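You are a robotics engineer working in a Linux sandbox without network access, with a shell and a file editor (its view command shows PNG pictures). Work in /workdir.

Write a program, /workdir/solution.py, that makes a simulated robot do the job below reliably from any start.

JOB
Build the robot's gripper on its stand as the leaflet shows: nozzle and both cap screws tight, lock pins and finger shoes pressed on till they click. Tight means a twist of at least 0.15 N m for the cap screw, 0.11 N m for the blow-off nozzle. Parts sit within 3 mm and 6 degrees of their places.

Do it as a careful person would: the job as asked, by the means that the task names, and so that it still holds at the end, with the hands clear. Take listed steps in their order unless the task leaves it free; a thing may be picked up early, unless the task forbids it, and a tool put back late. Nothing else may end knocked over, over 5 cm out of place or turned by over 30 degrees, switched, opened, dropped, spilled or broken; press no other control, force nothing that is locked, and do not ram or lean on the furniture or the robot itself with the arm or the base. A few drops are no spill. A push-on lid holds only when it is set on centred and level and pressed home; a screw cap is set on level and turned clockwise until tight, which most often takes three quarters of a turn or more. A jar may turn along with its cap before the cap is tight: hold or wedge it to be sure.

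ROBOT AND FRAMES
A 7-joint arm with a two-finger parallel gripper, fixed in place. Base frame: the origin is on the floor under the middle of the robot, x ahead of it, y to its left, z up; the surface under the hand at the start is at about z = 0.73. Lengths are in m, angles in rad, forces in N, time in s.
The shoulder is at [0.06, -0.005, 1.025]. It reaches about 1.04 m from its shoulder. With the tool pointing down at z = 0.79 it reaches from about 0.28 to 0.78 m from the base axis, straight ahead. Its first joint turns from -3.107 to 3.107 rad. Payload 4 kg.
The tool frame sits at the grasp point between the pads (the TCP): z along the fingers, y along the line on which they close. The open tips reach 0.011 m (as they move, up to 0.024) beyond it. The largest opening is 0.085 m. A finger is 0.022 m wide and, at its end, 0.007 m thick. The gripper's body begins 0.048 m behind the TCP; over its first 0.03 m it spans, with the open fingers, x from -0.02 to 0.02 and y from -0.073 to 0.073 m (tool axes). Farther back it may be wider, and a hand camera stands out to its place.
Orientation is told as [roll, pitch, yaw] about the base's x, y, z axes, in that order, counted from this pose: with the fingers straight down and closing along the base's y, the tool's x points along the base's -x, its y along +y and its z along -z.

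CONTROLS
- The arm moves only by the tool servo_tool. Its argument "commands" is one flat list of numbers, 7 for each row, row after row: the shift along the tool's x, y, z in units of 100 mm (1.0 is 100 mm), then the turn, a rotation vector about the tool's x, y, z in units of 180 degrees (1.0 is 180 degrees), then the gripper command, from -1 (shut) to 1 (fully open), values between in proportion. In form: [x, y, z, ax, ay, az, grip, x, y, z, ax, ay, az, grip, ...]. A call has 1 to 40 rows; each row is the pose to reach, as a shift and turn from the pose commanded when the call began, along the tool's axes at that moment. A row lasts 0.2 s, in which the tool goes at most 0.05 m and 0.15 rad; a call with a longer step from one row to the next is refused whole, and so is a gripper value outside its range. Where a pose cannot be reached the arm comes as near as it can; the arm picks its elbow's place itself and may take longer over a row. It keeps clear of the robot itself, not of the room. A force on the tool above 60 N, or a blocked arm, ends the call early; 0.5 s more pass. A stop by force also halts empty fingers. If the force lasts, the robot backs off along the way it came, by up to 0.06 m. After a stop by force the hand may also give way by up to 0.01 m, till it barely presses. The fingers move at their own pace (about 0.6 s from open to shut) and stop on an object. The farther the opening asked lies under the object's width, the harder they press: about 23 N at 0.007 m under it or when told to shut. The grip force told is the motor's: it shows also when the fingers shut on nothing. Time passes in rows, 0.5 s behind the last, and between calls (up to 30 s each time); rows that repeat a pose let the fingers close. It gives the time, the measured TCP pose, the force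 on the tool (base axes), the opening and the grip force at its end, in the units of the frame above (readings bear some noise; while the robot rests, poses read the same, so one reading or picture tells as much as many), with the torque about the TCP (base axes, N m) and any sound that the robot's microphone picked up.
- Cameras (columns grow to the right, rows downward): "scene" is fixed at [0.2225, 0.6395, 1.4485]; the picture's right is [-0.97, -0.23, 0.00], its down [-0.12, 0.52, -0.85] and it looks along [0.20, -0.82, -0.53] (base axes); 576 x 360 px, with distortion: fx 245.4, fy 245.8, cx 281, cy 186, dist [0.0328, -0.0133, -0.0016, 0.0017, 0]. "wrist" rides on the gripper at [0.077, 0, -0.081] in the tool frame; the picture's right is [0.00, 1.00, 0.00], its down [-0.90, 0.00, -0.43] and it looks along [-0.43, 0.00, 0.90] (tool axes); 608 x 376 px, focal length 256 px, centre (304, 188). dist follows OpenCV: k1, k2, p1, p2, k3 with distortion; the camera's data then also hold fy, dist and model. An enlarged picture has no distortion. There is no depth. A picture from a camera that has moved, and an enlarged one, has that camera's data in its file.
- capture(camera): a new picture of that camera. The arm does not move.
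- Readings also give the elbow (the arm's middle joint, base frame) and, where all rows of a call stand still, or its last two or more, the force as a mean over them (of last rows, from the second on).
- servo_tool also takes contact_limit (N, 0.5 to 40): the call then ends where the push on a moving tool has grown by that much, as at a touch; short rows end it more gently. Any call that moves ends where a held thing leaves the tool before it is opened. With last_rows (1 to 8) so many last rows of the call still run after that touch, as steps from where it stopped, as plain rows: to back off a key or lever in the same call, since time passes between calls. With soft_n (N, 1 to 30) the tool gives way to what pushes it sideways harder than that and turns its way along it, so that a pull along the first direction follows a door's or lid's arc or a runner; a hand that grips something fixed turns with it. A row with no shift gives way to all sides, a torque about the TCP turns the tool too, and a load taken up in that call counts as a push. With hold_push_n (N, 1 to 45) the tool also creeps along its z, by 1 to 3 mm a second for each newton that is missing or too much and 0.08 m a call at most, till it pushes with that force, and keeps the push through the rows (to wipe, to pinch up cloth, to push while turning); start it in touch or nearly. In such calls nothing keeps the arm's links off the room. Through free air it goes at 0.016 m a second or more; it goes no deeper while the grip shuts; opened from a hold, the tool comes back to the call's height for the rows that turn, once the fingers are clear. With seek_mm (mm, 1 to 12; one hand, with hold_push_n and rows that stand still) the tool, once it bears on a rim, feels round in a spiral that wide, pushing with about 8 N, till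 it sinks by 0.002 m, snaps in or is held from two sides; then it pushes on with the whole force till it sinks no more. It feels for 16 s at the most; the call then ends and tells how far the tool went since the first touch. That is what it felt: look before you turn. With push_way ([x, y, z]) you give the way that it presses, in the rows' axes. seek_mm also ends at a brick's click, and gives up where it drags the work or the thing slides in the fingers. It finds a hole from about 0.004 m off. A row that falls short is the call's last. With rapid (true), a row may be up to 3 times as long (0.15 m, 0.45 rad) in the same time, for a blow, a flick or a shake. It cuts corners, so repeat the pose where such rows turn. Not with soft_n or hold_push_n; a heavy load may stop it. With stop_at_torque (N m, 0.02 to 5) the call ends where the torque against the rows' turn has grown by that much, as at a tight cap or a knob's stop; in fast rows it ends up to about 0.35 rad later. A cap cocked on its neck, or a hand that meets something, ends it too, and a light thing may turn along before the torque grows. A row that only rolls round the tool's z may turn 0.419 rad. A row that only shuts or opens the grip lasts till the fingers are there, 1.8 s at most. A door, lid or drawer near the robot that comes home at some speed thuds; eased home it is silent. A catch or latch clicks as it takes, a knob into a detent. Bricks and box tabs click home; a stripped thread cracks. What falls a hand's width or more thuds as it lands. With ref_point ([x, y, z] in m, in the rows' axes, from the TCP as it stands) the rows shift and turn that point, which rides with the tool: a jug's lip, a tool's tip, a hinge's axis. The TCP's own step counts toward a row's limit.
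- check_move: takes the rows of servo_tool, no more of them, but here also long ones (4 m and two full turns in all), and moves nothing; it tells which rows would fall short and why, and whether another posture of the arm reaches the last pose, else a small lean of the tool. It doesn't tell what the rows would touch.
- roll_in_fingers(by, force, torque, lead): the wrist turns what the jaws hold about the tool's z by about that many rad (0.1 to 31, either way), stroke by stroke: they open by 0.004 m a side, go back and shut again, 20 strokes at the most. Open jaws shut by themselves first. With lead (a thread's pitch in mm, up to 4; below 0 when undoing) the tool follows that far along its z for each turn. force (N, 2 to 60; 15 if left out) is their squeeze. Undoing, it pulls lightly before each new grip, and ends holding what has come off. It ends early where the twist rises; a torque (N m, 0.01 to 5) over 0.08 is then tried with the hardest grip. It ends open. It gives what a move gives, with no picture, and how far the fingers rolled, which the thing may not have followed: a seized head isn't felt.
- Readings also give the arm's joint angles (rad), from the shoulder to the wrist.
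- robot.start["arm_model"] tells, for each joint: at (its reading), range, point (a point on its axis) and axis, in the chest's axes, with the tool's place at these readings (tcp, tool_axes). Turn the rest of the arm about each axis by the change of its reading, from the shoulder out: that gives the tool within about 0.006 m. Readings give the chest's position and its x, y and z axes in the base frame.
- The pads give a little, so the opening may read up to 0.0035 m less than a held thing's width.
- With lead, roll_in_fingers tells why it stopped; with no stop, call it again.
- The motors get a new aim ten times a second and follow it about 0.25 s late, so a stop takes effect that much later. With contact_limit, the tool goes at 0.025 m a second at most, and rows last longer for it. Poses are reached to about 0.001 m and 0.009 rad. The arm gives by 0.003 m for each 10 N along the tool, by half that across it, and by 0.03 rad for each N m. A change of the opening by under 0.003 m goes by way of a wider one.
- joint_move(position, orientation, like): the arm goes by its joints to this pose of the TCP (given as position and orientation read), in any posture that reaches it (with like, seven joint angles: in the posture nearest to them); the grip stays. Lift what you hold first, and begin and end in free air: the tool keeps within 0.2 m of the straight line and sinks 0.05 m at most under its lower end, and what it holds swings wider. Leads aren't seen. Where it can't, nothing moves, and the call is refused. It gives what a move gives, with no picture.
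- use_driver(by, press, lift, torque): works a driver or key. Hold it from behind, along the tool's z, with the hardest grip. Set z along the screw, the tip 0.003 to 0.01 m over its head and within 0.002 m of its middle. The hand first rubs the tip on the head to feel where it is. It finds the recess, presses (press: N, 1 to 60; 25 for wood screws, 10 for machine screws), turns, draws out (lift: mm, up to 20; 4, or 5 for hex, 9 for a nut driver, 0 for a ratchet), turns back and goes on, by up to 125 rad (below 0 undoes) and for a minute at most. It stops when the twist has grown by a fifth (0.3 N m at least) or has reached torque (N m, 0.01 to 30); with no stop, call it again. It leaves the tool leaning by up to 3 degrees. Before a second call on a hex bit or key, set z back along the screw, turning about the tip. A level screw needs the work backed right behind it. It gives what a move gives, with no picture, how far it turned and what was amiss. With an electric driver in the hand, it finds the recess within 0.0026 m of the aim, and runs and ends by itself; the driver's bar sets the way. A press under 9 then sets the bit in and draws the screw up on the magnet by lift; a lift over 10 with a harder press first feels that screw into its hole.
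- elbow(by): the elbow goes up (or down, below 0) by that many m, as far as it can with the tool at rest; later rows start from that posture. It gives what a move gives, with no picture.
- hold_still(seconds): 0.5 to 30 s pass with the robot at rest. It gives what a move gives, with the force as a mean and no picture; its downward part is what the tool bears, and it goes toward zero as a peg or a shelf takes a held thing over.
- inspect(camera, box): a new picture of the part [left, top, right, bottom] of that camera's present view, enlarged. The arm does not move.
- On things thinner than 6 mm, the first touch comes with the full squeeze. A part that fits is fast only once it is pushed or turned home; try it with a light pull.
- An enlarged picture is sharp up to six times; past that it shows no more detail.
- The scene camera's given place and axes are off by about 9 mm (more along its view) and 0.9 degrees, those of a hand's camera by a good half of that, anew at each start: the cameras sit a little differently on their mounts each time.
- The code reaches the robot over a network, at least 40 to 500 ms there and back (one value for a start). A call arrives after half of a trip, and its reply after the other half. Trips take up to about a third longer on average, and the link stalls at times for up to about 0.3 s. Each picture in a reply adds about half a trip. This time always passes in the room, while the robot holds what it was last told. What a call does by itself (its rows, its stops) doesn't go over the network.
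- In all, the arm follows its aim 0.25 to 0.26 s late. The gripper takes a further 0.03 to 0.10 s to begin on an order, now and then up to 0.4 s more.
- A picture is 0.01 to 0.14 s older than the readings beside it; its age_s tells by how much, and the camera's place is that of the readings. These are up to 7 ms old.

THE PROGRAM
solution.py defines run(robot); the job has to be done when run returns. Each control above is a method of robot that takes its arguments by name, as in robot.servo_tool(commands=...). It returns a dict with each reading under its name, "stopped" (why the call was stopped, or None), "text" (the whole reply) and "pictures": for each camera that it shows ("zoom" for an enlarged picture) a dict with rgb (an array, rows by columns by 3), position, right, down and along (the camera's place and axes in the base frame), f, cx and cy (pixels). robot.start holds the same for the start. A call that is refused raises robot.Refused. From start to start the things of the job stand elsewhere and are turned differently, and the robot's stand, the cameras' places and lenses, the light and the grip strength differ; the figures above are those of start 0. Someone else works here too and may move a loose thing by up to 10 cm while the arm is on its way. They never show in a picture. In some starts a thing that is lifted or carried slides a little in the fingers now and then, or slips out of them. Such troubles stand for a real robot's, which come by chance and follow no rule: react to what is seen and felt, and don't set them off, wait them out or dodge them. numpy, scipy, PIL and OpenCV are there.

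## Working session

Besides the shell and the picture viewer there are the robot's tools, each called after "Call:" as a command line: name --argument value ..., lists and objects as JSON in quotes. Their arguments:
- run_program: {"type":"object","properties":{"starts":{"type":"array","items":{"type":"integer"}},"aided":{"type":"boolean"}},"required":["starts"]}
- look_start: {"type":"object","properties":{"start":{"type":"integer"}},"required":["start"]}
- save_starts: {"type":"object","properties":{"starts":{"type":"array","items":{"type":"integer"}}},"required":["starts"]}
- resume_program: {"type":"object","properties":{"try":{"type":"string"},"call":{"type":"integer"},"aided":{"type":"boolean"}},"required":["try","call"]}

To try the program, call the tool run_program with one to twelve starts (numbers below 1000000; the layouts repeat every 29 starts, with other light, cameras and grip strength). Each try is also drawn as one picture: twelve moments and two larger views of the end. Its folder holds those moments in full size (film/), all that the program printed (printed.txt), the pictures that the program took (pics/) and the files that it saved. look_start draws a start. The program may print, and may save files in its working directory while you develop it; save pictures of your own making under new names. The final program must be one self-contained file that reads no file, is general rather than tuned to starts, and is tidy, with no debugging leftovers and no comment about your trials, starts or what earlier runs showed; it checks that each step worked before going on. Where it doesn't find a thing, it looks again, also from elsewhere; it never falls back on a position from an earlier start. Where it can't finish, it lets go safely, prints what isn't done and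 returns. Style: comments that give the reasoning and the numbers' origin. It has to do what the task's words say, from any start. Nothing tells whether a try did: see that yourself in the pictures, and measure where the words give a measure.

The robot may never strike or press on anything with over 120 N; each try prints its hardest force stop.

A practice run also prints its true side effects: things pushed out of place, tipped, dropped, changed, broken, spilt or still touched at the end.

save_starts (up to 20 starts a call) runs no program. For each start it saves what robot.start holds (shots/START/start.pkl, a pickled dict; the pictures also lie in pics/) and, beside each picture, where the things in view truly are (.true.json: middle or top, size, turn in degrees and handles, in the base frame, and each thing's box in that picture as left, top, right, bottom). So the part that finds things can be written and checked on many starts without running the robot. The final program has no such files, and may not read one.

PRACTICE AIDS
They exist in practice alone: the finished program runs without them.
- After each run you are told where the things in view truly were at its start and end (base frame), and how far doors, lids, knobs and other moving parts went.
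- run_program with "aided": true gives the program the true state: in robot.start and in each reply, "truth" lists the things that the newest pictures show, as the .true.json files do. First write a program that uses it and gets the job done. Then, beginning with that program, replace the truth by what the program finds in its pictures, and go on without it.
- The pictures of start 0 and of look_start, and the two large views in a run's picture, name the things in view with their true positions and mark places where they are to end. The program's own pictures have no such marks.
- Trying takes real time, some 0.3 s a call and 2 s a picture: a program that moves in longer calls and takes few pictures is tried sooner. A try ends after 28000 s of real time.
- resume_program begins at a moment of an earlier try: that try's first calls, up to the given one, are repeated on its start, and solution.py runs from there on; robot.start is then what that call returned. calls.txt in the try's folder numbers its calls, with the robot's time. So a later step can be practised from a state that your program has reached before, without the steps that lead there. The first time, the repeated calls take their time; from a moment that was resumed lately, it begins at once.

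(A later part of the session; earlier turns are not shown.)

```bash
cd /workdir; cat src/c_shapes.py; cat dev/p2.py; cat dev/t_job.py; cat dev/o.py
```

```text
# ---------------------------------------------------------------- the things

# Materials. Steel shows as BRIGHT where it faces up, as DIM on a standing rod, as SHEEN on a
# lying one, and else as MIRROR, which may look like anything round it.
(MAT, SLATE, CREAM, PAPER, BLACK, BRIGHT, MIRROR, DIM, SHEEN, HOLE, BLUE, RED, ORANGE, YELLOW, BRASS, GREEN,
 STEEL, HAND) = range(18)
VAGUE = (MIRROR, DIM, SHEEN)


def box(x0, x1, y0, y1, z0, z1, material):
    return (x0 + x1) / 2, (y0 + y1) / 2, abs(x1 - x0) / 2, abs(y1 - y0) / 2, z0, z1, 0, material


def rod(x, y, radius, z0, z1, material):
    return x, y, radius, radius, z0, z1, 1, material


def bevelled(solid, size):
    """Solids that together have the outline of this one with its edges cut."""
    x, y, hx, hy, z0, z1, is_round, material = solid
    widths = [(hx, hy)] if is_round else [(hx, hy - size), (hx - size, hy)]
    return ([(x, y, a, b, z0 + size, z1 - size, is_round, material) for a, b in widths]
            + [(x, y, hx - size, hy - size, z0, z1, is_round, material)])


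class Shape:
    """A rigid thing made of boxes and upright rods, with round marks (holes) on its faces."""

    def __init__(self, name, solids, marks=()):
        self.name = name
        self.solids = np.array(solids, float)
        self.marks = np.array(marks, float).reshape(-1, 5)              # x, y, z, radius, material
        x, y, hx, hy, z0, z1 = self.solids[:, :6].T
        self.low, self.high = np.c_[x - hx, y - hy, z0], np.c_[x + hx, y + hy, z1]
        self.round = self.solids[:, 6] > 0
        self.middle = (self.low.min(0) + self.high.max(0)) / 2
        self.radius = np.linalg.norm(self.high.max(0) - self.middle)
        self.spins = bool(self.round.all() and not self.solids[:, :2].any())

    @staticmethod
    def rim(solid, spacing):
        """Points round a solid's outline, and the outline's direction at each."""
        x, y, hx, hy, _, _, is_round = solid[:7]
        if is_round:
            a = np.linspace(0, 2 * PI, max(12, int(2 * PI * hx / spacing)), endpoint=False)
            return np.c_[x + hx * np.cos(a), y + hx * np.sin(a)], np.c_[-np.sin(a), np.cos(a)]
        corners = np.array([x, y]) + np.array([[-1, -1], [1, -1], [1, 1], [-1, 1], [-1, -1]]) * (hx, hy)
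        sides = [np.linspace(a, b, max(2, int(np.linalg.norm(b - a) / spacing)), endpoint=False)
                 for a, b in zip(corners, corners[1:])]
        return np.vstack(sides), np.vstack([unit(s[1] - s[0]) + 0 * s for s in sides])

    def corners(self):
        rims = [(self.rim(solid, 1e3)[0], z) for solid in self.solids for z in solid[4:6]]
        return np.vstack([np.c_[rim, np.full(len(rim), z)] for rim, z in rims])

    def skin(self):
        """Points on the surface, so dense that no finger fits between them."""
        return self.surface(float(np.clip(self.radius / 25, 2.5, 12)))

    def surface(self, spacing):
        points = []
        for solid in self.solids:
            x, y, hx, hy, z0, z1, is_round = solid[:7]
            rim = self.rim(solid, spacing)[0]
            cap = np.mgrid[-hx:hx:1.6 * spacing, -hy:hy:1.6 * spacing].reshape(2, -1).T
            cap = (cap[np.hypot(*cap.T) < hx] if is_round else cap) + (x, y)
            layers = [(rim, z) for z in np.linspace(z0, z1, 2 + int((z1 - z0) / (1.6 * spacing)))]
            points += [np.c_[p, np.full(len(p), z)] for p, z in layers + [(cap, z0), (cap, z1)]]
        points = np.vstack(points)
        return points[self.distance(points) > -0.01]

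    def edges(self):
        """Points and directions along the edges that are the same from every side."""
        spacing = float(np.clip(self.radius / 14, 1.0, 5))
        points, ways = [], []
        circles = [rod(x, y, r, z, z, material) for x, y, z, r, material in self.marks]
        for solid in [*self.solids, *circles]:
            rim, way = self.rim(solid, spacing)
            corner = np.zeros(len(rim), bool) if solid[6] else (way != np.roll(way, 1, 0)).any(1)
            for z in {solid[4], solid[5]}:
                points.append(np.c_[rim, np.full(len(rim), z)][~corner])
                ways.append(np.c_[way, np.zeros(len(way))][~corner])
            for z in np.arange(solid[4] + spacing, solid[5] - spacing / 2, spacing):
                points.append(np.c_[rim, np.full(len(rim), z)][corner])
                ways.append(np.tile(UP, (corner.sum(), 1)))
        return np.vstack(points), np.vstack(ways)

    def flanks(self, eye):
        """Points and directions along the two sides of each rod as it is seen from eye."""
        points = [np.zeros((0, 3))]
        for x, y, r, _, z0, z1 in self.solids[self.round, :6]:
            towards = np.arctan2(eye[1] - y, eye[0] - x)
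            spread = np.arccos(min(1.0, r / (np.hypot(eye[0] - x, eye[1] - y) + 1e-9)))
            z = np.arange(z0 + 1, z1 - 0.5, float(np.clip(self.radius / 14, 1.0, 5)))
            points += [np.c_[np.tile((x + r * np.cos(a), y + r * np.sin(a)), (len(z), 1)), z]
                       for a in (towards - spread, towards + spread)]
        points = np.vstack(points)
        return points, np.tile(UP, (len(points), 1))

    def distance(self, points, solids=slice(None)):
        """How far each point lies outside the shape, or some of its solids (below 0: inside)."""
        low, high, is_round = self.low[solids], self.high[solids], self.round[solids]
        offset, half = points[:, None] - (low + high) / 2, (high - low) / 2
        out = np.abs(offset) - half
        if is_round.any():
            out[:, is_round, 0] = np.hypot(*offset[:, is_round, :2].T).T - half[is_round, 0]
            out[:, is_round, 1] = -1e3
        return (np.sqrt((np.maximum(out, 0) ** 2).sum(2)) + np.minimum(out.max(2), 0)).min(1)

    def nearest(self, points, enough):
        """The least distance of the points, up to enough. Boxes round both sort out what is far."""
        solids = np.ones(len(self.solids), bool)
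        for _ in range(2):
            low, high = self.low[solids].min(0) - enough, self.high[solids].max(0) + enough
            points = points[((points > low) & (points < high)).all(1)]
            if not len(points):
                return enough
            solids = ((self.low < points.max(0) + enough) & (self.high > points.min(0) - enough)).all(1)
            if not solids.any():
                return enough
        return min(enough, self.distance(points, solids).min())

    def hit(self, eye, rays, up):
        """For unit rays from eye: the length to the first hit (inf for none) and the material there."""
        rays = np.where(np.abs(rays) < 1e-9, 1e-9, rays)
        a, b = (self.low - eye) / rays[:, None], (self.high - eye) / rays[:, None]
        enter, leave = np.minimum(a, b), np.maximum(a, b)
        if self.round.any():
            offset, flat = eye[:2] - self.solids[self.round, :2], (rays[:, :2] ** 2).sum(1)[:, None]
            half = -(rays[:, :2] @ offset.T) / flat
            square = half ** 2 - ((offset ** 2).sum(1) - self.solids[self.round, 2] ** 2) / flat
            root = np.where(square > 0, np.sqrt(np.abs(square)), -1.0)
            enter[:, self.round, :2], leave[:, self.round, :2] = (half - root)[..., None], (half + root)[..., None]
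        length = enter.max(2)
        length[(length > leave.min(2)) | (length < 0)] = np.inf
        each, first = np.arange(len(rays)), length.argmin(1)
        length, face = length[each, first], enter[each, first].argmax(1)
        points = eye + rays * np.minimum(length, 1e4)[:, None]
        rise = -np.sign(rays[each, face]) * up[face]
        curved = self.round[first] & (face < 2)
        rise[curved] = unit(points[curved, :2] - self.solids[first[curved], :2]) @ up[:2]
        material = self.solids[first, 7].astype(int)
        material = np.select([material != STEEL, rise > 0.9, ~curved], [material, BRIGHT, MIRROR],
                             DIM if abs(up[2]) > 0.8 else SHEEN)
        for x, y, z, r, paint in self.marks:
            material[(np.hypot(points[:, 0] - x, points[:, 1] - y) < r) & (np.abs(points[:, 2] - z) < 0.1)] = paint
        return length, material


def both(make):
    """The solids that make(side) gives for the left and for the right side."""
    return make(-1) + make(1)


# Sizes as measured in close pictures. Each origin lies in the middle of the foot; x runs along
# the stand towards the nozzle. The stand's origin lies under its flange, the plate's in its big hole.
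STAND = Shape("stand",
              [box(-89, 119, -54, 54, 0, 10, SLATE), rod(0, 0, 40, 10, 40, STEEL), rod(0, 0, 9.6, 40, 50, STEEL),
               rod(-24, 0, 3, 40, 48, STEEL), box(-18, 48, -51.5, -42, 10, 10.1, MIRROR)]         # the last is lettering
              + both(lambda s: [rod(x, 18 * s, 7, 10, 40, STEEL) for x in (-68, 97.5)]),
              [(35 * np.cos(a), 35 * np.sin(a), 40, 2.6, HOLE) for a in np.radians([60, 90, 120, 240, 270, 300])]
              + both(lambda s: [(x, 45 * s, 10, 4.2, HOLE) for x in (-80.5, 110)]))
# The tray's holes for each kind of part: their places, their radius and how deep the part sinks in.
TRAY_HOLES = {"lock pin": ([(-66, 0), (-22, 0)], 4.1, 18), "jaw sensor": ([(22, 0), (66, 0)], 7.1, 14),
              "dowel": ([(-66, -48), (-22, -48)], 6.1, 10), "cap screw": ([(22, -48), (66, -48)], 4.5, 11),
              "nozzle": ([(66, 48)], 5.5, 11)}
TRAY = Shape("tray", [box(-97.2, 97.2, -77.8, 77.8, 0, 28, CREAM)],
             [(x, y, 28, r, HOLE) for holes, r, _ in TRAY_HOLES.values() for x, y in holes]
             + both(lambda s: [(x, 70.2 * s, 28, 3.6, HOLE) for x in (-90.2, 90.2)]))
HOLDER = Shape("key holder", [box(-28, 28, -22, 22, 0, 34, CREAM)],
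               [(0, 0, 34, 4.6, HOLE)] + both(lambda s: [(x, 14.5 * s, 34, 3.4, HOLE) for x in (-20, 20)]))
LEAFLET = Shape("leaflet", [box(-210, 210, 0, 12, 0, 297, PAPER)])
KEY = Shape("hex key", [rod(0, 0, 3.2, 0, 84, STEEL), rod(0, 0, 5.2, 84, 94, GREEN), rod(0, 0, 6.6, 94, 104, GREEN),
                        *bevelled(box(-36, 36, -9, 9, 104, 124, GREEN), 3)])
PLATE = Shape("adapter plate", [box(-80.5, 112.5, -27, 27, 0, 14, BLUE)],
              [(0, 0, 14, 10.5, HOLE), (0, 0, 0, 10.5, HOLE), (-24, 0, 14, 3.7, HOLE), (97.5, 0, 14, 5.4, HOLE)]
              + both(lambda s: [(38 * s, -11, 14, 5.6, HOLE), (66 * s, 0, 14, 4, HOLE)]))
BODY = Shape("gripper body",
             [box(-52, 52, -22, 22, 0, 39, STEEL), box(-14, 14, -9, 9, 39, 40.5, BLACK)]
             + both(lambda s: [box(52 * s, 78 * s, -13.5, 13.5, 0, 8, STEEL), rod(21 * s, 0, 3, 46, 53, STEEL),
                               box(14 * s, 52 * s, -15.5, 15.5, 39, 46, BLACK),
                               box(14 * s, 52 * s, 12.5, 15.5, 46, 50, BLACK),
                               box(14 * s, 52 * s, -15.5, -12.5, 46, 50, BLACK),
                               box(13 * s, 35 * s, -44, -22, 8, 26, BLACK)]),
             both(lambda s: [(66 * s, 0, 8, 4.6, HOLE), (42 * s, 0, 46, 3.8, HOLE)]))
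FINGER = Shape("finger", [box(-19, 19, -12, 12, 0, 12, STEEL), box(-19, -7, -12, 12, 12, 44, STEEL),
                          box(-17, -9, -8, 8, 44, 56, STEEL)], [(9, 0, 12, 4, HOLE)])
DOWEL = Shape("dowel", bevelled(rod(0, 0, 5, 0, 26, STEEL), 1), [(0, 0, z, 5, DIM) for z in (1, 25)])
SCREW = Shape("cap screw", [rod(0, 0, 3.7, 0, 18, BLACK), rod(0, 0, 6.5, 18, 26, BLACK)])
NOZZLE = Shape("nozzle", [rod(0, 0, 4.7, 0, 11, BRASS), *bevelled(rod(0, 0, 10, 11, 65, BRASS), 1.2)]
               + [rod(0, 0, 5.4 - 0.9 * k, 65 + 4.5 * k, 69.5 + 4.5 * k, BRASS) for k in range(4)])
SENSOR = Shape("jaw sensor", [rod(0, 0, 5.7, 0, 14, MIRROR), rod(0, 0, 8.6, 14, 17, MIRROR),
                              *bevelled(rod(0, 0, 7, 17, 43, YELLOW), 1.2)])
PIN = Shape("lock pin", [rod(0, 0, 3, 0, 18, STEEL), *bevelled(rod(0, 0, 8, 18, 35, RED), 1.2)])
SHOE = Shape("finger shoe", bevelled(box(-8, 8, -12, 12, 0, 19, ORANGE), 1))


class Thing:
    def __init__(self, shape, pose, placed=False):
        self.shape, self.pose, self.belief, self.placed = shape, pose, 1.0, placed

    @property
    def upright(self):
        return self.pose[2, 2] > 0.95

    @property
    def middle(self):
        return carry(self.pose, self.shape.middle)

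    def skin(self):
        return carry(self.pose, self.shape.skin)

    def distance(self, points):
        return self.shape.distance(carry(inv(self.pose), points))


def cast(things, eye, rays):
    """What unit rays from eye meet first: the length, the material and the thing's index (-1: none)."""
    length, material, owner = np.full(len(rays), np.inf), np.full(len(rays), MAT), np.full(len(rays), -1)
    for index, thing in enumerate(things):
        offset = thing.middle - eye
        near = np.flatnonzero(offset @ offset - (rays @ offset) ** 2 < thing.shape.radius ** 2)
        if len(near):
            R = thing.pose[:3, :3]
            hit, paint = thing.shape.hit((eye - thing.pose[:3, 3]) @ R, rays[near] @ R, R[2])
            first = hit < length[near]
            length[near[first]], material[near[first]], owner[near[first]] = hit[first], paint[first], index
    return length, material, owner


def tip_reach(opening):
    """How far the finger tips lie beyond the TCP: they swing on links 57.5 mm long."""
    return np.sqrt(57.5 ** 2 - (opening / 2 - 5.7) ** 2) - 33.0


@functools.lru_cache(None)
def hand_shape(narrow, wide):
    """The room that the hand takes, in the tool's frame, at any opening from narrow to wide."""
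    inner, outer, tip = narrow / 2, wide / 2, tip_reach(narrow)
    return Shape("hand", both(lambda s: [
        box(-11, 11, s * inner, s * (outer + 7.5), tip - 40, tip, HAND),                 # pad
        box(-11, 11, s * inner, s * (outer + 13.5), tip - 40, tip - 4, HAND),            # its bracket
        box(-13.5, 13.5, s * (inner + 3), s * (outer + 19), tip - 50, tip - 20, HAND),
        box(-13.5, 13.5, s * (inner + 3), s * (outer + 32), tip - 60, tip - 34, HAND),   # knuckle
        box(-20, 20, s * inner, s * (outer + 20), tip - 80, tip - 42, HAND)])            # inner link
        + [box(-20, 20, -73, 73, -110, -48, HAND), box(-56, -30, -20, 20, -130, -70, HAND),       # body
           box(30, 100, -15, 15, -125, -75, HAND), box(30, 82, -47, 47, -170, -132, HAND),        # camera
           rod(0, 0, 43, -260, -66, HAND), rod(0, 0, 52, -360, -260, HAND)])                      # wrist


from p1 import *
import p1
def prep(s):
    TH=layout(s)
    for t in TH:
        if t.shape not in PARTS: continue
        if t.tilt>30 and t.shape is not DOWEL: t.pose=turn(z=heading(t.pose))@SIGNS[t.shape][3][0] if t.tilt<150 else turn(z=heading(t.pose))@UPSIDE_DOWN; t.pose=shift(*t.centre-t.middle)@t.pose
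    return TH
if __name__=='__main__':
  for a in sys.argv[1:]:
    s,name=a.split(':'); TH=prep(int(s)); S=inv(TH[0].pose)
    for t in TH:
        if t.shape.name.split()[-1]==name:
            o=[x for x in TH if x is not t]
            near=sorted([(round(clearance(t,[x],40)+0,1) if False else round(x.distance(t.skin()).min(),1),x.shape.name) for x in o])[:3]
            print(a,'S',carry(S,t.middle).round(0),'r %.0f'%np.linalg.norm((t.middle-SHOULDER)[:2]),'tilt',t.tilt,'yaw-az %.0f'%np.degrees((heading(t.pose)-np.arctan2(t.middle[1],t.middle[0]-60)+PI)%(2*PI)-PI),near)


# ---- development only: trace of the job
import time, pickle, traceback, os
TS_ = {'plate': (15.5, 0, 7), 'body': (0, -10.5, 26), 'finger': (0, 0, 28), 'pin': (0, 0, 17.5), 'sensor': (0, 0, 21.5), 'dowel': (0, 0, 13),
       'screw': (0, 0, 13), 'nozzle': (0, 0, 41.5), 'shoe': (0, 0, 9.5), 'key': (0, 0, 62)}
SHAPES_ = {v.name: v for v in list(globals().values()) if isinstance(v, Shape)}
OPT = {}
class Pk(pickle.Pickler):
    def persistent_id(s, o):
        if isinstance(o, Shape): return o.name
        if isinstance(o, (View, Recorder)): return '-'
        if isinstance(o, type) and o in (Thing, Camera, Arm): return '*' + o.__name__
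class Un(pickle.Unpickler):
    def persistent_load(s, n): return REC if n == '-' else globals()[n[1:]] if n[0] == '*' else SHAPES_[n]
def log(*a):
    TR.write(f"[{REC.n} {REC.t:.0f}s cpu{time.process_time():.0f}] " + ' '.join(str(np.round(x, 1)) if isinstance(x, (float, np.ndarray, np.floating)) else str(x) for x in a) + '\n'); TR.flush()
def vs_truth(t):
    k = t.shape.name.split()[-1]; c = [x for x in REC.truth if x['name'].split()[-1] == k]
    if k not in TS_ or not c: return ''
    m = carry(t.pose, TS_[k]); x = min(c, key=lambda x: np.linalg.norm(np.array(x['centre']) * 1000 - m))
    dy = (np.degrees(heading(t.pose)) - x['yaw'] + 90) % 180 - 90
    return f"err {np.round(m - np.array(x['centre']) * 1000, 1)} " + ('' if t.shape.spins else f"dyaw {dy:.1f} ") + f"tilt {np.degrees(angle_between(t.pose[:3, 2], UP)):.0f}/{x['tilt']}"
def where(t): return carry(inv(JOB.stand.pose), t.middle).round(0) if hasattr(JOB, 'stand') else t.middle.round(0)
def wrap(owner, name, after, before=None):
    f = owner[name] if isinstance(owner, dict) else getattr(owner, name)
    def g(*a, **k):
        if before: before(*a, **k)
        r = f(*a, **k)
        if after: after(r, *a, **k)
        return r
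    if isinstance(owner, dict): owner[name] = g
    else: setattr(owner, name, g)
def hops_text(h):
    return 'NONE' if not h else '>'.join(f"{np.degrees(angle_between(-a.choice(g)[1][:3, 2], UP)):.0f}/{np.degrees(angle_between(-b.choice(g)[1][:3, 2], UP)):.0f} w{a.grips.width[g]} o{a.choice(g)[2]}/{b.choice(g)[2]} c{a.cost[:, g].min():.1f}/{b.cost[:, g].min():.1f} at{(carry(inv(a.grips.poses[g]), a.grips.centre) - (0, 0, tip_reach(a.grips.width[g])))[::2].round()}" for a, g, b in h)
def run(robot):
    global REC, TR, JOB
    REC, TR = Recorder(robot), open('trace.txt', 'w')
    np.set_printoptions(suppress=True)
    wrap(Eyes, 'measure', lambda r, s, t, *a, **k: log(' measure', t.shape.name, where(t), f'b{t.belief:.2f}', vs_truth(t)))
    wrap(Eyes, 'discover', lambda r, s, sh, v, w, *a: w and log(' discover', sh.name, *[f'{where(t)} b{t.belief:.2f}' for t in r]))
    wrap(globals(), 'find_leaflet', lambda r, *a: log(' leaflet', where(r), f'b{r.belief:.2f}', 'cam', JOB.camera.error[:3, 3], 'bias', JOB.arm.bias))
    wrap(globals(), 'plan', lambda r, *a: log(' plan', hops_text(r)))
    wrap(globals(), 'rescue', lambda r, *a: log(' rescue', hops_text(r)))
    wrap(globals(), 'path', lambda r, *a: r is None and log(' path NONE'))
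    wrap(Hands, 'pick', lambda r, s, *a: log(' pick', r, 'width', s.arm.width))
    wrap(Hands, 'check_hold', lambda r, s: log(' hold', (s.held.pose - s.h0)[:3, 3], f'{np.degrees(gap(s.held.pose, s.h0)[1]):.1f}deg', vs_truth(Thing(s.held.shape, s.arm.pose @ s.held.pose))) if s.held else 0, lambda s: setattr(s, 'h0', s.held.pose))
    wrap(Hands, 'lower', lambda r, s, st, g, *a, **k: log(' lowered', (s.arm.pose @ s.held.pose - st.choice(g)[0])[:3, 3], 'F', s.arm.force))
    wrap(Arm, 'press', lambda r, s, w, f, *a, **k: log(' press', f, r, 'z', (s.pose @ JOB.held.pose)[2, 3] - 730 if JOB.held else s.pose[2, 3] - 730, 'F', s.force))
    def trouble(s):
        log('!! TROUBLE', traceback.format_exc().split('\n')[-2]); OPT['n'] = OPT.get('n', 0) + 1
        if OPT['n'] >= OPT.get('troubles', 7): raise RuntimeError('too many troubles')
    wrap(Hands, 'free_hand', None, trouble)
    wrap(Hands, 'tap', lambda r, s, p, f: log(' tap', p.shape.name, f, 'rise', r, 'top', p.skin()[:, 2].max() - 730 + r))
    def key_truth():
        return [(np.round(np.array(x['centre']) * 1000, 1), x['tilt']) for x in REC.truth if x['name'].split()[-1] == 'key']
    wrap(Hands, 'sight_tip', lambda r, s: log(' tip', (s.held.pose - s.h0)[:3, 3], f'{np.degrees(gap(s.held.pose, s.h0)[1]):.1f}deg', vs_truth(Thing(KEY, s.arm.pose @ s.held.pose))), lambda s: setattr(s, 'h0', s.held.pose))
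    wrap(Job, 'enter', lambda r, s, top, yaw: log(' entered' if r else ' NOT in', (s.arm.pose @ s.held.pose)[:3, 3] - top, 'F', s.arm.force, 'top', top[2] - 730))
    wrap(Job, 'sight_screw', lambda r, s, sc, yaw: log(' screw', (sc.pose - s.h0)[:2, 3], vs_truth(sc)), lambda s, sc, yaw: setattr(s, 'h0', sc.pose))
    wrap(Job, 'compare_tips', lambda r, s, left: log('  tips', (s.held.pose - s.h0)[:3, 3]), lambda s, left: setattr(s, 'h0', s.held.pose))
    wrap(Job, 'key_range', lambda r, s, p: log(' range', np.degrees(r[0] - r[1])))
    wrap(Job, 'review', lambda r, s: log(' review', *[(carry(inv(s.stand.pose), s.parts['plate'].pose[:3, 3])[:2].round(1), round(np.degrees(heading(inv(s.stand.pose) @ s.parts['plate'].pose)), 1))]))
    wrap(Job, 'sits', lambda r, s, p: log(' sits', p.shape.name, r))
    wrap(Job, 'drive', lambda r, s, *a: log(' driven'))
    def stroke(r, s, poses, *a, **k):
        if 'stop_at_torque' in k: log('  stroke', k['stop_at_torque'], len(poses), 'yaw', np.degrees(heading(s.pose @ JOB.held.pose)), 'tq', np.round(REC.last['wrist_torque'], 2).tolist(), 'F', s.force)
        if k.get('contact_limit') == 4 and JOB.held and not r: log('  poke', carry(inv(JOB.stand.pose), JOB.key_tip()))
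        if REC.t > OPT.get('cap', 2700): raise RuntimeError('time cap')
    wrap(Arm, 'follow', stroke)
    if OPT.get('loose'):
        Job.tighten_screws = Job.tighten_nozzle = Job.put_back = lambda s: None
    REC.log = log
    JOB = job = Job(REC) if not OPT.get('state') else Job.__new__(Job)
    first = 0
    if OPT.get('state'):
        first, job.__dict__ = Un(open(OPT['state'], 'rb')).load(); job.lens = job.lens or dict(rgb=np.zeros((376, 608, 3)), f=256.5, cx=304, cy=188)
    def keep(k):
        d = dict(job.__dict__); d.pop('work'); d.pop('h0', 0); d['lens'] = dict(job.lens, rgb=np.zeros((376, 608, 0)))
        Pk(open(f'state{k:02d}_{REC.n}.pkl', 'wb')).dump((k, d))
    steps = job.work()
    def traced(k, what, action):
        def go():
            try:
                if hasattr(job, 'stand') and not job.held: keep(k)
            except Exception as e: log('keep failed', e)
            log('==', k, what); action()
        return what, go
    job.work = lambda: [traced(k, *s) for k, s in enumerate(steps) if first <= k <= OPT.get('last', 99)]
    try:
        job.build()
    except Exception:
        log(traceback.format_exc()); print(traceback.format_exc()[-400:])
    log('end'); print(f'{REC.n} calls, cpu {time.process_time():.0f}')
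OPT.update()
```

```bash
cd /workdir; cat src/d_vision.py
```

```text
# ---------------------------------------------------------------- seeing

# A colour is (a, b, light): the logs of red / green, blue / green and the brightness. Pictures are
# first scaled till the bench mat has its usual RGB, which cancels the camera's cast and exposure.
# Then grey has a = b = 0 and the mat has light = 0.
MAT_RGB = np.array([92, 112, 91], np.float32)
# Per material: two ends of the line of its hues, its range of light and its usual light.
LOOKS = np.array([
    (-0.21, -0.23, -0.15, -0.15, -0.9, 0.2, 0.0),     # MAT
    (-0.09, -0.03, -0.03, 0.02, -0.6, 0.2, -0.1),     # SLATE
    (0.03, -0.16, 0.02, -0.05, -0.3, 0.9, 0.5),       # CREAM
    (0.03, -0.14, 0.00, 0.00, -0.9, 0.9, 0.5),        # PAPER
    (-0.04, -0.03, 0.02, 0.05, -4.0, -0.3, -0.8),     # BLACK
    (-0.03, -0.03, 0.02, 0.02, 0.3, 2.0, 0.6),        # BRIGHT
    (-0.17, -0.17, 0.00, 0.02, -1.6, 0.6, -0.5),      # MIRROR
    (-0.17, -0.17, 0.00, 0.02, -1.6, 0.3, -0.45),     # DIM
    (0.04, -0.13, 0.00, 0.00, -0.6, 0.7, -0.1),       # SHEEN
    (-0.17, -0.17, 0.00, 0.02, -4.0, 0.0, -0.9),      # HOLE
    (-0.19, 0.20, -0.60, 0.55, -1.2, 0.4, 0.0),       # BLUE
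    (0.25, -0.09, 1.25, -0.22, -1.2, 0.4, 0.0),       # RED
    (0.30, -0.27, 0.72, -0.90, -0.9, 0.5, 0.0),       # ORANGE
    (0.08, -0.40, 0.18, -1.50, -0.9, 0.7, 0.0),       # YELLOW
    (0.10, -0.30, 0.33, -1.30, -0.9, 0.7, 0.0),       # BRASS
    (-0.42, -0.34, -1.10, -0.64, -1.0, 0.4, 0.0)])    # GREEN


def misfit(colours, material):
    """From 0 (looks like the material) to 1 (not at all); material may differ pixel by pixel."""
    look = LOOKS[material]
    start, line = look[..., :2], look[..., 2:4] - look[..., :2]
    hue, light = colours[..., :2], colours[..., 2]
    along = np.clip(((hue - start) * line).sum(-1) / (line ** 2).sum(-1), 0, 1)
    nearest = start + along[..., None] * line
    leeway = 0.05 + 0.14 * np.linalg.norm(nearest, axis=-1) + 0.12 * np.maximum(-light - 0.5, 0)
    off = ((hue - nearest) ** 2).sum(-1) / leeway ** 2
    off += ((light - np.clip(light, look[..., 4], look[..., 5])) / 0.22) ** 2
    floor = np.where((material >= MIRROR) & (material <= HOLE), 0.25, 0.0)      # these fit too much
    return floor + (1 - floor) * (1 - np.exp(-off))


def tones(colours):
    """Colours with the saturation squashed, so that a thing's lit and shaded sides read alike."""
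    hue = colours[..., :2]
    return np.concatenate([hue / np.sqrt((hue ** 2).sum(-1, keepdims=True) + 0.09), 0.7 * colours[..., 2:]], -1)


def contrasts():
    """For each two materials the step in tones to be expected between them; zero where none is sure."""
    usual = tones(np.c_[(LOOKS[:, :2] + LOOKS[:, 2:4]) / 2, LOOKS[:, 6]])
    table = np.zeros((HAND + 1, HAND + 1, 3))
    for a, b in itertools.permutations(range(len(LOOKS)), 2):
        step = usual[a] - usual[b]
        if HOLE in (a, b):
            step = step * (0, 0, 1) * (not {a, b} & {MAT, BLACK, *VAGUE})
        elif max(a, b) >= BLUE:
            step = step * (1, 1, BLACK in (a, b))
        elif MIRROR in (a, b):
            step = step * (BRIGHT in (a, b))
        elif {a, b} == {SHEEN, MAT}:
            step = step * (1, 1, 0)
        elif DIM in (a, b):
            step = step * (0, 0, 1) * (not {a, b} & {SLATE, BLACK})
        table[a, b] = step * (np.linalg.norm(step) > 0.25)
    return table


CONTRAST = contrasts()


class Camera:
    """What all wrist pictures share: the errors of the mount and of the height, and the colour of the mat."""

    MOUNT = frame((0, 1, 0), (-0.4303, 0, 0.9027), (76.9, 0, -81.5))

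    def __init__(self, rgb):
        self.error, self.rise = np.eye(4), 0.0
        pixels = rgb[::4, ::4].reshape(-1, 3).astype(np.float32)
        green = (pixels[:, 1] > 1.07 * pixels[:, 0]) & (pixels[:, 1] > 1.11 * pixels[:, 2])
        self.gain = MAT_RGB / np.median(pixels[green if green.any() else ~green], axis=0)


class View:
    """One picture of the wrist camera."""

    def __init__(self, picture, camera, opening):
        self.rgb, self.f, self.camera = picture["rgb"], picture["f"], camera
        self.centre = np.array([picture["cx"], picture["cy"]]) - 0.5
        self.size = np.array(self.rgb.shape[1::-1])
        self.given = frame(picture["right"], picture["along"], np.array(picture["position"]) * 1000)
        self.hand = Thing(hand_shape(round(opening), round(opening)), shift(z=camera.rise) @ self.given @ inv(camera.MOUNT))
        self.exposure = 0.0
        sample = self.colour_of(self.rgb[::6, ::6])
        mat = np.linalg.norm(sample[..., :2] - self.colour_of(MAT_RGB / camera.gain)[:2], axis=-1) < 0.05
        if mat.mean() > 0.25:
            self.exposure = float(np.clip(np.percentile(sample[mat, 2], 60), -0.3, 0.3))

    @property
    def pose(self):
        return shift(z=self.camera.rise) @ self.given @ self.camera.error

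    def colour_of(self, rgb):
        scaled = np.minimum(rgb * self.camera.gain, 255 * self.camera.gain.min())       # burnt-out white stays white
        red, green, blue = np.moveaxis(np.log(scaled + 8), -1, 0)                       # 8 calms the grain in black
        light = (red + green + blue) / 3 - np.log(MAT_RGB + 8).mean() - self.exposure
        return np.stack([red - green, blue - green, light], -1)

    def colours(self, pixels, blur=1):
        rgb = cv2.blur(self.rgb, (blur, blur)) if blur > 1 else self.rgb
        return self.colour_of(cv2.remap(rgb, pixels.astype(np.float32), None, cv2.INTER_LINEAR,
                                        borderMode=cv2.BORDER_REPLICATE))

    def pixels(self, points):
        local = carry(inv(self.pose), points)
        return self.centre + self.f * local[..., :2] / np.maximum(local[..., 2:], 1.0)

    def rays(self, pixels):
        flat = (np.asarray(pixels, float) - self.centre) / self.f
        return unit(np.concatenate([flat, np.ones_like(flat[..., :1])], -1)) @ self.pose[:3, :3].T

    def within(self, pixels, margin=0.0):
        return ((pixels >= margin) & (pixels <= self.size - 1 - margin)).all(-1)

    def grain(self, point):
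        """The size of a pixel at the point."""
        return max(carry(inv(self.pose), point)[2], 1.0) / self.f

    def shows(self, thing):
        """Whether a good part of the thing is in the picture."""
        return bool(self.within(self.pixels(thing.middle), -0.3 * thing.shape.radius / self.grain(thing.middle)))


class Outline:
    """The edges of a thing that should be seen in a view, and the search for them."""

    def __init__(self, thing, view, others):
        self.thing, self.view, self.grain = thing, view, view.grain(thing.middle)
        eye, scene = view.pose[:3, 3], [thing, view.hand, *others]
        flanks = thing.shape.flanks(carry(inv(thing.pose), eye))
        points, ways = (np.vstack(pair) for pair in zip(thing.shape.edges, flanks))
        world = carry(thing.pose, points)
        pixels, far = view.pixels(world), np.linalg.norm(world - eye, axis=1)
        along = view.pixels(carry(thing.pose, points + ways)) - pixels
        keep = view.within(pixels, 3) & (np.linalg.norm(along, axis=1) * self.grain > 0.15)
        keep[keep] = cast(scene, eye, unit(world[keep] - eye))[0] > far[keep] - 0.4
        points, pixels, far, normals = points[keep], pixels[keep], far[keep], unit(along[keep])[:, ::-1] * (1, -1)
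        aside = normals * max(1.5, 0.7 / self.grain)
        length, material, owner = (x.reshape(2, -1) for x in
                                   cast(scene, eye, view.rays(np.vstack([pixels + aside, pixels - aside]))))
        steps = CONTRAST[material[0], material[1]]
        keep = steps.any(1) & (owner == 0).any(0) & ((owner == 0) | (length > far - 3)).all(0)
        self.points, self.normals, self.steps = points[keep], normals[keep], steps[keep]
        self.pair = (material.min(0) * HAND + material.max(0))[keep]
        self.outward = np.sign(material[0] - material[1])[keep]

    def search(self, reach):
        """How far (mm) along its normal each edge is found, and how strong it is (1: as expected)."""
        stride = max(1.0, reach / self.grain / 8)
        offsets = np.arange(-2 - (n := max(2, round(reach / self.grain / stride))), n + 3) * stride
        pixels = self.view.pixels(carry(self.thing.pose, self.points))
        profile = tones(self.view.colours(pixels[:, None] + self.normals[:, None] * offsets[:, None]))
        signal = (profile * self.steps[:, None]).sum(2) / (self.steps ** 2).sum(1)[:, None]
        rise = (signal[:, 4:] + 2 * signal[:, 3:-1] - 2 * signal[:, 1:-3] - signal[:, :-4]) / 3
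        offsets, each = offsets[2:-2], np.arange(len(rise))
        peaks = np.where((rise[:, 1:-1] >= rise[:, 2:]) & (rise[:, 1:-1] >= rise[:, :-2]), rise[:, 1:-1], 0)
        best = 1 + (np.minimum(peaks, 0.8) * np.exp(-(offsets[1:-1] / offsets[-1]) ** 2)).argmax(1)
        before, top, after = (rise[each, best + k] for k in (-1, 0, 1))
        fine = np.clip((after - before) / np.maximum(2 * (2 * top - after - before), 1e-6), -0.5, 0.5)
        return (offsets[best] + fine * stride) * self.grain, peaks[each, best - 1]

    def agreement(self):
        """The share of the edges that is found where it should be."""
        leeway = max(0.6, 1.2 * self.grain)
        offset, strength = self.search(2 * leeway)
        return float(np.mean(np.clip(strength / 0.35, 0, 1) * np.exp(-0.5 * (offset / leeway) ** 2)))


def fit(thing, views, others, reach, leeway=(20, 20, 0.2, 0.002, 0.002, 1), calibrate=False):
    """Moves the thing till its edges lie on those in the views; returns the share that does.

    reach (mm) is how far off it may be. leeway tells how freely it shifts along and turns about
    the base's axes; the default is that of a thing at rest on a known surface. With calibrate, the error
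    of the camera's mount is found as well.
    """
    spread = np.r_[leeway, (6, 6, 6, 0.012, 0.012, 0.012) if calibrate else ()]
    moved, outlines = np.zeros(len(spread)), []
    for round_, reach in enumerate(np.geomspace(max(reach, 1.0), 0.8, 3 + int(2 * np.log(max(reach, 1.0))))):
        if round_ % 2 == 0:
            outlines = [o for o in (Outline(thing, v, others) for v in views if v.shows(thing)) if len(o.points) > 5]
        if not outlines:
            return 0.0
        # Blur and bevels move all edges between two materials alike; each such pair gets its own unknown.
        pairs = np.unique(np.concatenate([o.pair for o in outlines]))
        rows, errors, weights, scales = [], [], [], []
        for o in outlines:
            offset, strength = o.search(reach)
            world, C = carry(thing.pose, o.points), o.view.pose
            local = carry(inv(C), world)
            normal = np.c_[o.normals, -(o.normals * local[:, :2]).sum(1) / local[:, 2]]
            normal *= o.view.f * o.grain / local[:, 2:]
            way = normal @ C[:3, :3].T
            mount = [-normal, np.cross(normal, local)] if calibrate else []
            rows.append(np.hstack([way, np.cross(world - thing.middle, way), *mount,
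                                   (o.pair[:, None] == pairs) * o.outward[:, None]]))
            errors.append(offset)
            sigma = max(0.15, 0.6 * o.grain)
            weights.append(np.clip(strength / 0.5, 0, 1) ** 2 * min(1, 30 / len(offset)) / sigma ** 2)
            scales.append(np.full(len(offset), max(reach / 3, sigma)))
        J, error, weight, scale = np.vstack(rows), *map(np.concatenate, (errors, weights, scales))
        prior = np.r_[spread, np.full(len(pairs), 0.25)] ** -2
        step = np.zeros(J.shape[1])
        for widen in (3, 1.5, 1, 1):
            w = weight / (1 + ((error - J @ step) / scale / widen) ** 2) ** 2
            step = np.linalg.solve(J.T @ (J * w[:, None]) + np.diag(prior),
                                   J.T @ (w * error) - prior * np.r_[moved, np.zeros(len(pairs))])
        moved += step[:len(moved)]
        middle, twist, axis = thing.middle, step[3:6], thing.pose[:3, 2]
        twist -= axis * (twist @ axis) * thing.shape.spins
        thing.pose = shift(*middle + step[:3]) @ turn(*twist) @ shift(*-middle) @ thing.pose
        if calibrate:
            camera = views[0].camera
            camera.error = camera.error @ shift(*step[6:9]) @ turn(*step[9:12])
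    return float(np.average([o.agreement() for o in outlines], weights=[len(o.points) for o in outlines]))


class Patch:
    """A coarse cut-out of a view round a point, to try how well a shape would explain it."""

    def __init__(self, view, point, shape, others, span=0.0):
        self.eye, self.shape = view.pose[:3, 3], shape
        grain = max(shape.radius / 16, view.grain(point))
        self.half, self.slack = int(shape.radius / grain) + 3, int(span / grain)
        steps = np.arange(-self.half - self.slack, self.half + self.slack + 1) * grain
        across = frame(view.pose[:3, 0], point - self.eye, point)
        points = carry(across, np.dstack([*np.meshgrid(steps, steps), np.zeros((len(steps),) * 2)]))
        self.rays, pixels = unit(points - self.eye), view.pixels(points)
        colours = view.colours(pixels, int(grain / view.grain(point)) | 1)
        self.length, material, _ = (x.reshape(pixels.shape[:2]) for x in
                                    cast([view.hand, *others], self.eye, self.rays.reshape(-1, 3)))
        self.seen = view.within(pixels) & (material != HAND)
        self.unexplained = misfit(colours, np.where(self.seen, material, MAT)) * self.seen
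        materials = {*shape.solids[:, 7].astype(int), *shape.marks[:, 4].astype(int)}
        materials = materials - {STEEL} | {BRIGHT, *VAGUE} if STEEL in materials else materials
        self.gains = {m: np.maximum(self.unexplained - misfit(colours, m), 0 if m in VAGUE else -1) * self.seen
                      for m in materials}

    def match(self, pose):
        """The pose shifted level to where it explains most, and how much that is (1: all of the shape)."""
        thing, size = Thing(self.shape, pose), 2 * self.half + 1
        window = np.s_[self.slack:self.slack + size, self.slack:self.slack + size]
        length, material, _ = (x.reshape(size, size) for x in cast([thing], self.eye, self.rays[window].reshape(-1, 3)))
        inside = np.isfinite(length) & ((length < self.length[window]) | (self.slack > 0))
        # What is left unexplained right beside the shape speaks against it.
        border = cv2.dilate(inside.astype(np.uint8), np.ones((5, 5), np.uint8)) > inside
        layers = [(gain, inside & (material == m)) for m, gain in self.gains.items()]
        score = sum(cv2.matchTemplate(image.astype(np.float32), mask.astype(np.float32), cv2.TM_CCORR)
                    for image, mask in layers + [(-0.4 * self.unexplained, border)])
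        row, column = np.unravel_index(score.argmax(), score.shape)
        ray = self.rays[row + self.half, column + self.half]
        middle = self.eye + ray * (thing.middle[2] - self.eye[2]) / ray[2]
        telling = inside & self.seen[window] & ~np.isin(material, VAGUE)
        return shift(*middle - thing.middle) @ pose, score.max(), int(telling.sum())


def explains(thing, views, others):
    """How much better the views are understood with the thing than without: 1 is as much as can be."""
    gain = area = 0.0
    for view in views:
        _, score, pixels = Patch(view, thing.middle, thing.shape, others).match(thing.pose)
        gain, area = gain + score, area + pixels
    return gain / max(area, 20)


def belief(thing, views, others, reach, **options):
    """Fits the thing and tells how surely it is there, by its edges and by its colours.

    Where the robot has put a part itself, the edges count for more: steel may have the colour of what is under it.
    """
    edges = fit(thing, views, others, reach, **options)
    colours = explains(thing, [v for v in views if v.shows(thing)], others) / 0.4
    return edges * float(np.clip(colours, 0.7 * thing.placed, 1))


def blobs(view, material, things, smallest, largest):
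    """Rays to the middles of the stains of a material that the things do not account for."""
    rgb = cv2.resize(view.rgb, None, fx=0.5, fy=0.5, interpolation=cv2.INTER_AREA)
    colours = view.colour_of(rgb)
    wrong = misfit(colours, material)
    rows, columns = np.nonzero(wrong < 0.5)
    expected = cast([view.hand, *things], view.pose[:3, 3], view.rays(2 * np.c_[columns, rows] + 0.5))[1]
    better = misfit(colours[rows, columns], np.minimum(expected, GREEN)) - wrong[rows, columns] > 0.35
    mask = np.zeros(wrong.shape, np.uint8)
    mask[rows, columns] = better & (expected != HAND) & (expected != PAPER)
    mask = cv2.morphologyEx(mask, cv2.MORPH_OPEN, np.ones((2, 2), np.uint8))
    _, _, stats, centres = cv2.connectedComponentsWithStats(cv2.dilate(mask, np.ones((3, 3), np.uint8)))
    found = []
    for (left, top, width, height, area), centre in zip(stats[1:], centres[1:]):
        ray = view.rays(2 * centre + 0.5)
        if ray[2] < -0.4:
            area = area * (2 * view.grain(view.pose[:3, 3] + ray * (BENCH - view.pose[2, 3]) / ray[2])) ** 2
            cut = min(left, top) == 0 or left + width == mask.shape[1] or top + height == mask.shape[0]
            if smallest < area < largest:
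                found.append((ray, area, cut))
    return found


SURE, LIKELY = 0.5, 0.2         # beliefs: true finds mostly score over 0.6, look-alikes under 0.3
LYING, UPSIDE_DOWN = turn(y=PI / 2), turn(x=PI)
# Per shape: the material that gives it away, the middle and area of that material's stain, and
# the ways in which it can lie besides standing.
SIGNS = {
    STAND: (BRIGHT, (0, 0, 40), 5000, []),
    TRAY: (CREAM, (0, 0, 28), 28000, []),
    HOLDER: (CREAM, (0, 0, 30), 2400, []),
    KEY: (GREEN, (0, 0, 116), 1500, [turn(x=1.515), turn(x=1.25), turn(x=1.88)]),      # flat, or propped at an end
    PLATE: (BLUE, (16, 0, 10), 10000, []),
    BODY: (BLACK, (0, -10, 35), 2500, [turn(x=-PI / 2)]),
    FINGER: (BRIGHT, (0, 0, 20), 600, [turn(x=PI / 2), turn(x=-PI / 2), turn(y=-PI / 2), turn(y=2.1)]),
    NOZZLE: (BRASS, (0, 0, 45), 600, [LYING]),
    SHOE: (ORANGE, (0, 0, 10), 450, [LYING, turn(x=PI / 2)]),
    SENSOR: (YELLOW, (0, 0, 32), 250, [turn(y=1.62), UPSIDE_DOWN]),
    PIN: (RED, (0, 0, 27), 270, [LYING, UPSIDE_DOWN]),
    SCREW: (BLACK, (0, 0, 20), 150, [turn(y=1.39), UPSIDE_DOWN]),
    DOWEL: (BRIGHT, (0, 0, 25), 100, [LYING])}


def at_rest(shape, rest):
    """The pose of the shape, turned like this, on a surface at height 0."""
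    return shift(z=-carry(rest, shape.skin)[:, 2].min()) @ rest


def supported(thing, things):
    """The pose of a loose thing shifted up or down till it rests on the bench, on a flat top or in its hole of the tray.

    In any other hole, whose depth is not known, it stays where it is.
    """
    lowest, floor = thing.skin()[:, 2].min(), BENCH
    standing = thing.pose[2, 2] > 0.6
    above = np.r_[(thing.pose[:3, 3] if standing else thing.middle)[:2], thing.middle[2] + 10]
    for below in (t for t in things if t.shape in (STAND, TRAY, PLATE, HOLDER)):
        (length,), (material,), _ = cast([below], above, -UP[None])
        floor = max(floor, above[2] - length)
        if below.shape is TRAY and thing.shape.name in TRAY_HOLES and standing:
            holes, radius, depth = TRAY_HOLES[thing.shape.name]
            if np.linalg.norm(carry(inv(below.pose), above)[:2] - holes, axis=1).min() < radius:
                return shift(z=BENCH + 28 - depth - lowest) @ thing.pose
        if material == HOLE and standing and lowest < floor:
            return thing.pose
    return shift(z=floor - lowest) @ thing.pose


def guesses(shape, view, ray, things):
    """Poses that would put a stain of the shape on this ray, the likeliest first."""
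    _, stain, _, rests = SIGNS[shape]
    eye, starts = view.pose[:3, 3], []
    for rest in [at_rest(shape, rest) for rest in (np.eye(4), *rests)]:
        lowered, heights = eye - carry(rest, stain)[2] * UP, [BENCH]
        for floor in (t for t in things if t.shape in (STAND, TRAY, PLATE, HOLDER)):
            length = cast([floor], lowered, ray[None])[0][0]
            heights += [lowered[2] + ray[2] * length] if np.isfinite(length) else []
            if floor.shape is TRAY and shape.name in TRAY_HOLES and rest[2, 2] > 0.9:
                if floor.distance(eye + ray[None] * (BENCH + 28 - lowered[2]) / ray[2])[0] < 25:
                    heights.append(BENCH + 28 - TRAY_HOLES[shape.name][2])
        starts += [shift(z=height) @ rest for height in heights]
    ranked = []
    for start in starts:
        point = eye + ray * (carry(start, shape.middle)[2] - eye[2]) / ray[2]
        patch = Patch(view, point, shape, things, span=max(8, 0.6 * shape.radius))
        yaws = [0] if shape.spins and abs(start[2, 2]) > 0.9 else np.arange(0, 2 * PI, PI / 12)
        poses = [turn(z=yaw) @ start for yaw in yaws]
        matches = [patch.match(shift(*point - carry(pose, shape.middle)) @ pose)[:2] for pose in poses]
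        ranked += sorted(matches, key=lambda match: -match[1])[:2 if rests else 4]
    best = max(score for _, score in ranked)
    ranked.sort(key=lambda match: -match[1] * (1.5 if match[0][2, 2] > 0.9 else 1))
    return [pose for pose, score in ranked[:6] if score > 0.45 * best > 0]


def best_views(thing, views, count=4):
    return sorted((v for v in views if v.within(v.pixels(thing.middle), 8)), key=lambda v: v.grain(thing.middle))[:count]


def search(shape, views, things, wanted, allowed=lambda point: True):
    """Likely things of this shape that the views show besides the known ones, the surest first."""
    material, _, area, _ = SIGNS[shape]
    seeds = [(cut, -min(size, area) * ray[2] ** 2, view, ray) for view in views
             for ray, size, cut in blobs(view, material, things, area / 5, area * 5)]
    found, tried = [], []
    for _, _, view, ray in sorted(seeds, key=lambda seed: seed[:2]):
        sure = [thing for thing in found if thing.belief > SURE]
        if len(sure) >= wanted or len(tried) >= 24:
            break
        eye = view.pose[:3, 3]
        spot = eye + ray * (BENCH + shape.middle[2] - eye[2]) / ray[2]
        if (not allowed(spot) or sum(np.linalg.norm(spot - old) < shape.radius for old in tried) > 1
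                or any(np.linalg.norm(np.cross(t.middle - eye, ray)) < 0.8 * shape.radius for t in sure)):
            continue
        tried.append(spot)
        for pose in guesses(shape, view, ray, things + sure):
            thing = Thing(shape, pose)
            thing.belief = belief(thing, best_views(thing, views), things + sure, 3 + shape.radius / 8,
                                  leeway=(20, 20, 4, 0.002, 0.002, 1)) * (1.0 if thing.upright else 0.75)
            rivals = [f for f in found if np.linalg.norm(f.middle - thing.middle) < 0.9 * shape.radius]
            if thing.belief > max([LIKELY] + [rival.belief for rival in rivals]):
                found = [f for f in found if f not in rivals] + [thing]
    return sorted(found, key=lambda f: -f.belief)


def find_leaflet(views, stand, things):
    """The leaflet, which leans back by 27 degrees somewhere behind the stand; views[0] is a wide one."""
    leaflet = Thing(LEAFLET, stand.pose @ shift(y=200) @ turn(x=-0.468))
    for span in (200, 60):
        patch, middle = Patch(views[0], leaflet.middle, LEAFLET, things, span), leaflet.middle
        leaflet.pose = max((patch.match(shift(*middle) @ turn(z=yaw) @ shift(*-middle) @ leaflet.pose)
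                            for yaw in np.linspace(-1, 1, 9) * span / 500), key=lambda match: match[1])[0]
    leaflet.belief = fit(leaflet, views, things, 25, leeway=(40, 40, 0.2, 0.002, 0.002, 1))
    return leaflet


def hollow(pose, view):
    """Whether the face at the foot of a shoe with this pose is darker in its middle than round its rim."""
    middle, rim = np.mgrid[-2:3, -6:7, 0:1].T[0], np.mgrid[-6:7:12, -9:10, 0:1].T[0]
    middle, rim = (np.median(view.colours(view.pixels(carry(pose, points)))[..., 2]) for points in (middle, rim))
    return rim - middle > 0.3


def socket_heading(screw, view):
    """The way in which a flat of the screw's socket faces; round the socket's rim it is darkest at the flats."""
    a = np.linspace(0, 2 * PI, 72, endpoint=False)
    rings = carry(screw.pose, (0, 0, 26)) + np.arange(2.7, 4.1, 0.15)[:, None, None] * np.c_[np.cos(a), np.sin(a), 0 * a]
    return np.angle(-(view.colours(view.pixels(rings))[..., 2] * np.exp(6j * a)).sum()) / 6


def find_tip(pose, view):
    """Where the tip of an upright key near this pose is seen against the tray, at the same height; or None.

    The shaft mirrors the tray and is only a little darker, but its edges are sharper than any shadow's.
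    """
    def sharp(image):
        return cv2.GaussianBlur(image, (0, 0), 0.4 / grain) - cv2.GaussianBlur(image, (0, 0), 0.15 / grain)

    def bar(low):
        a = (np.arange(6) + 0.5) * PI / 3
        corners = carry(pose, [(3.46 * np.cos(b), 3.46 * np.sin(b), z) for b in a for z in (low, 40)])
        hull = cv2.convexHull(np.int32(16 * (view.pixels(corners) - view.pixels(pose[:3, 3]) + half)))
        return sharp(cv2.fillConvexPoly(np.zeros((2 * half + 1,) * 2, np.float32), hull, 1.0, shift=4))

    grain = view.grain(pose[:3, 3])
    half = int(5.5 / grain)
    pattern = bar(-40) / 2 - bar(0)         # the sides count against a place where they go on past the tip
    colours = view.colour_of(view.rgb).astype(np.float32)
    handle = cv2.blur(np.float32(colours[..., 0] < -0.3), (half // 3,) * 2) > 0.02
    edges = np.clip(sharp(colours[..., 2]), -0.03, 0.03) * ~handle
    scores = cv2.matchTemplate(edges, pattern, cv2.TM_CCOEFF_NORMED)
    eye, rays = view.pose[:3, 3], view.rays(np.indices(scores.shape)[::-1].reshape(2, -1).T + half)
    tips = eye + rays * (pose[2, 3] - eye[2]) / rays[:, 2:]
    scores = scores.ravel() * (abs((tips - pose[:3, 3]) @ view.hand.pose[:3, 1]) < 3.5)     # the pads allow no more
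    return tips[scores.argmax()] if scores.max() > 0.3 else None        # a true tip scores over 0.4
```

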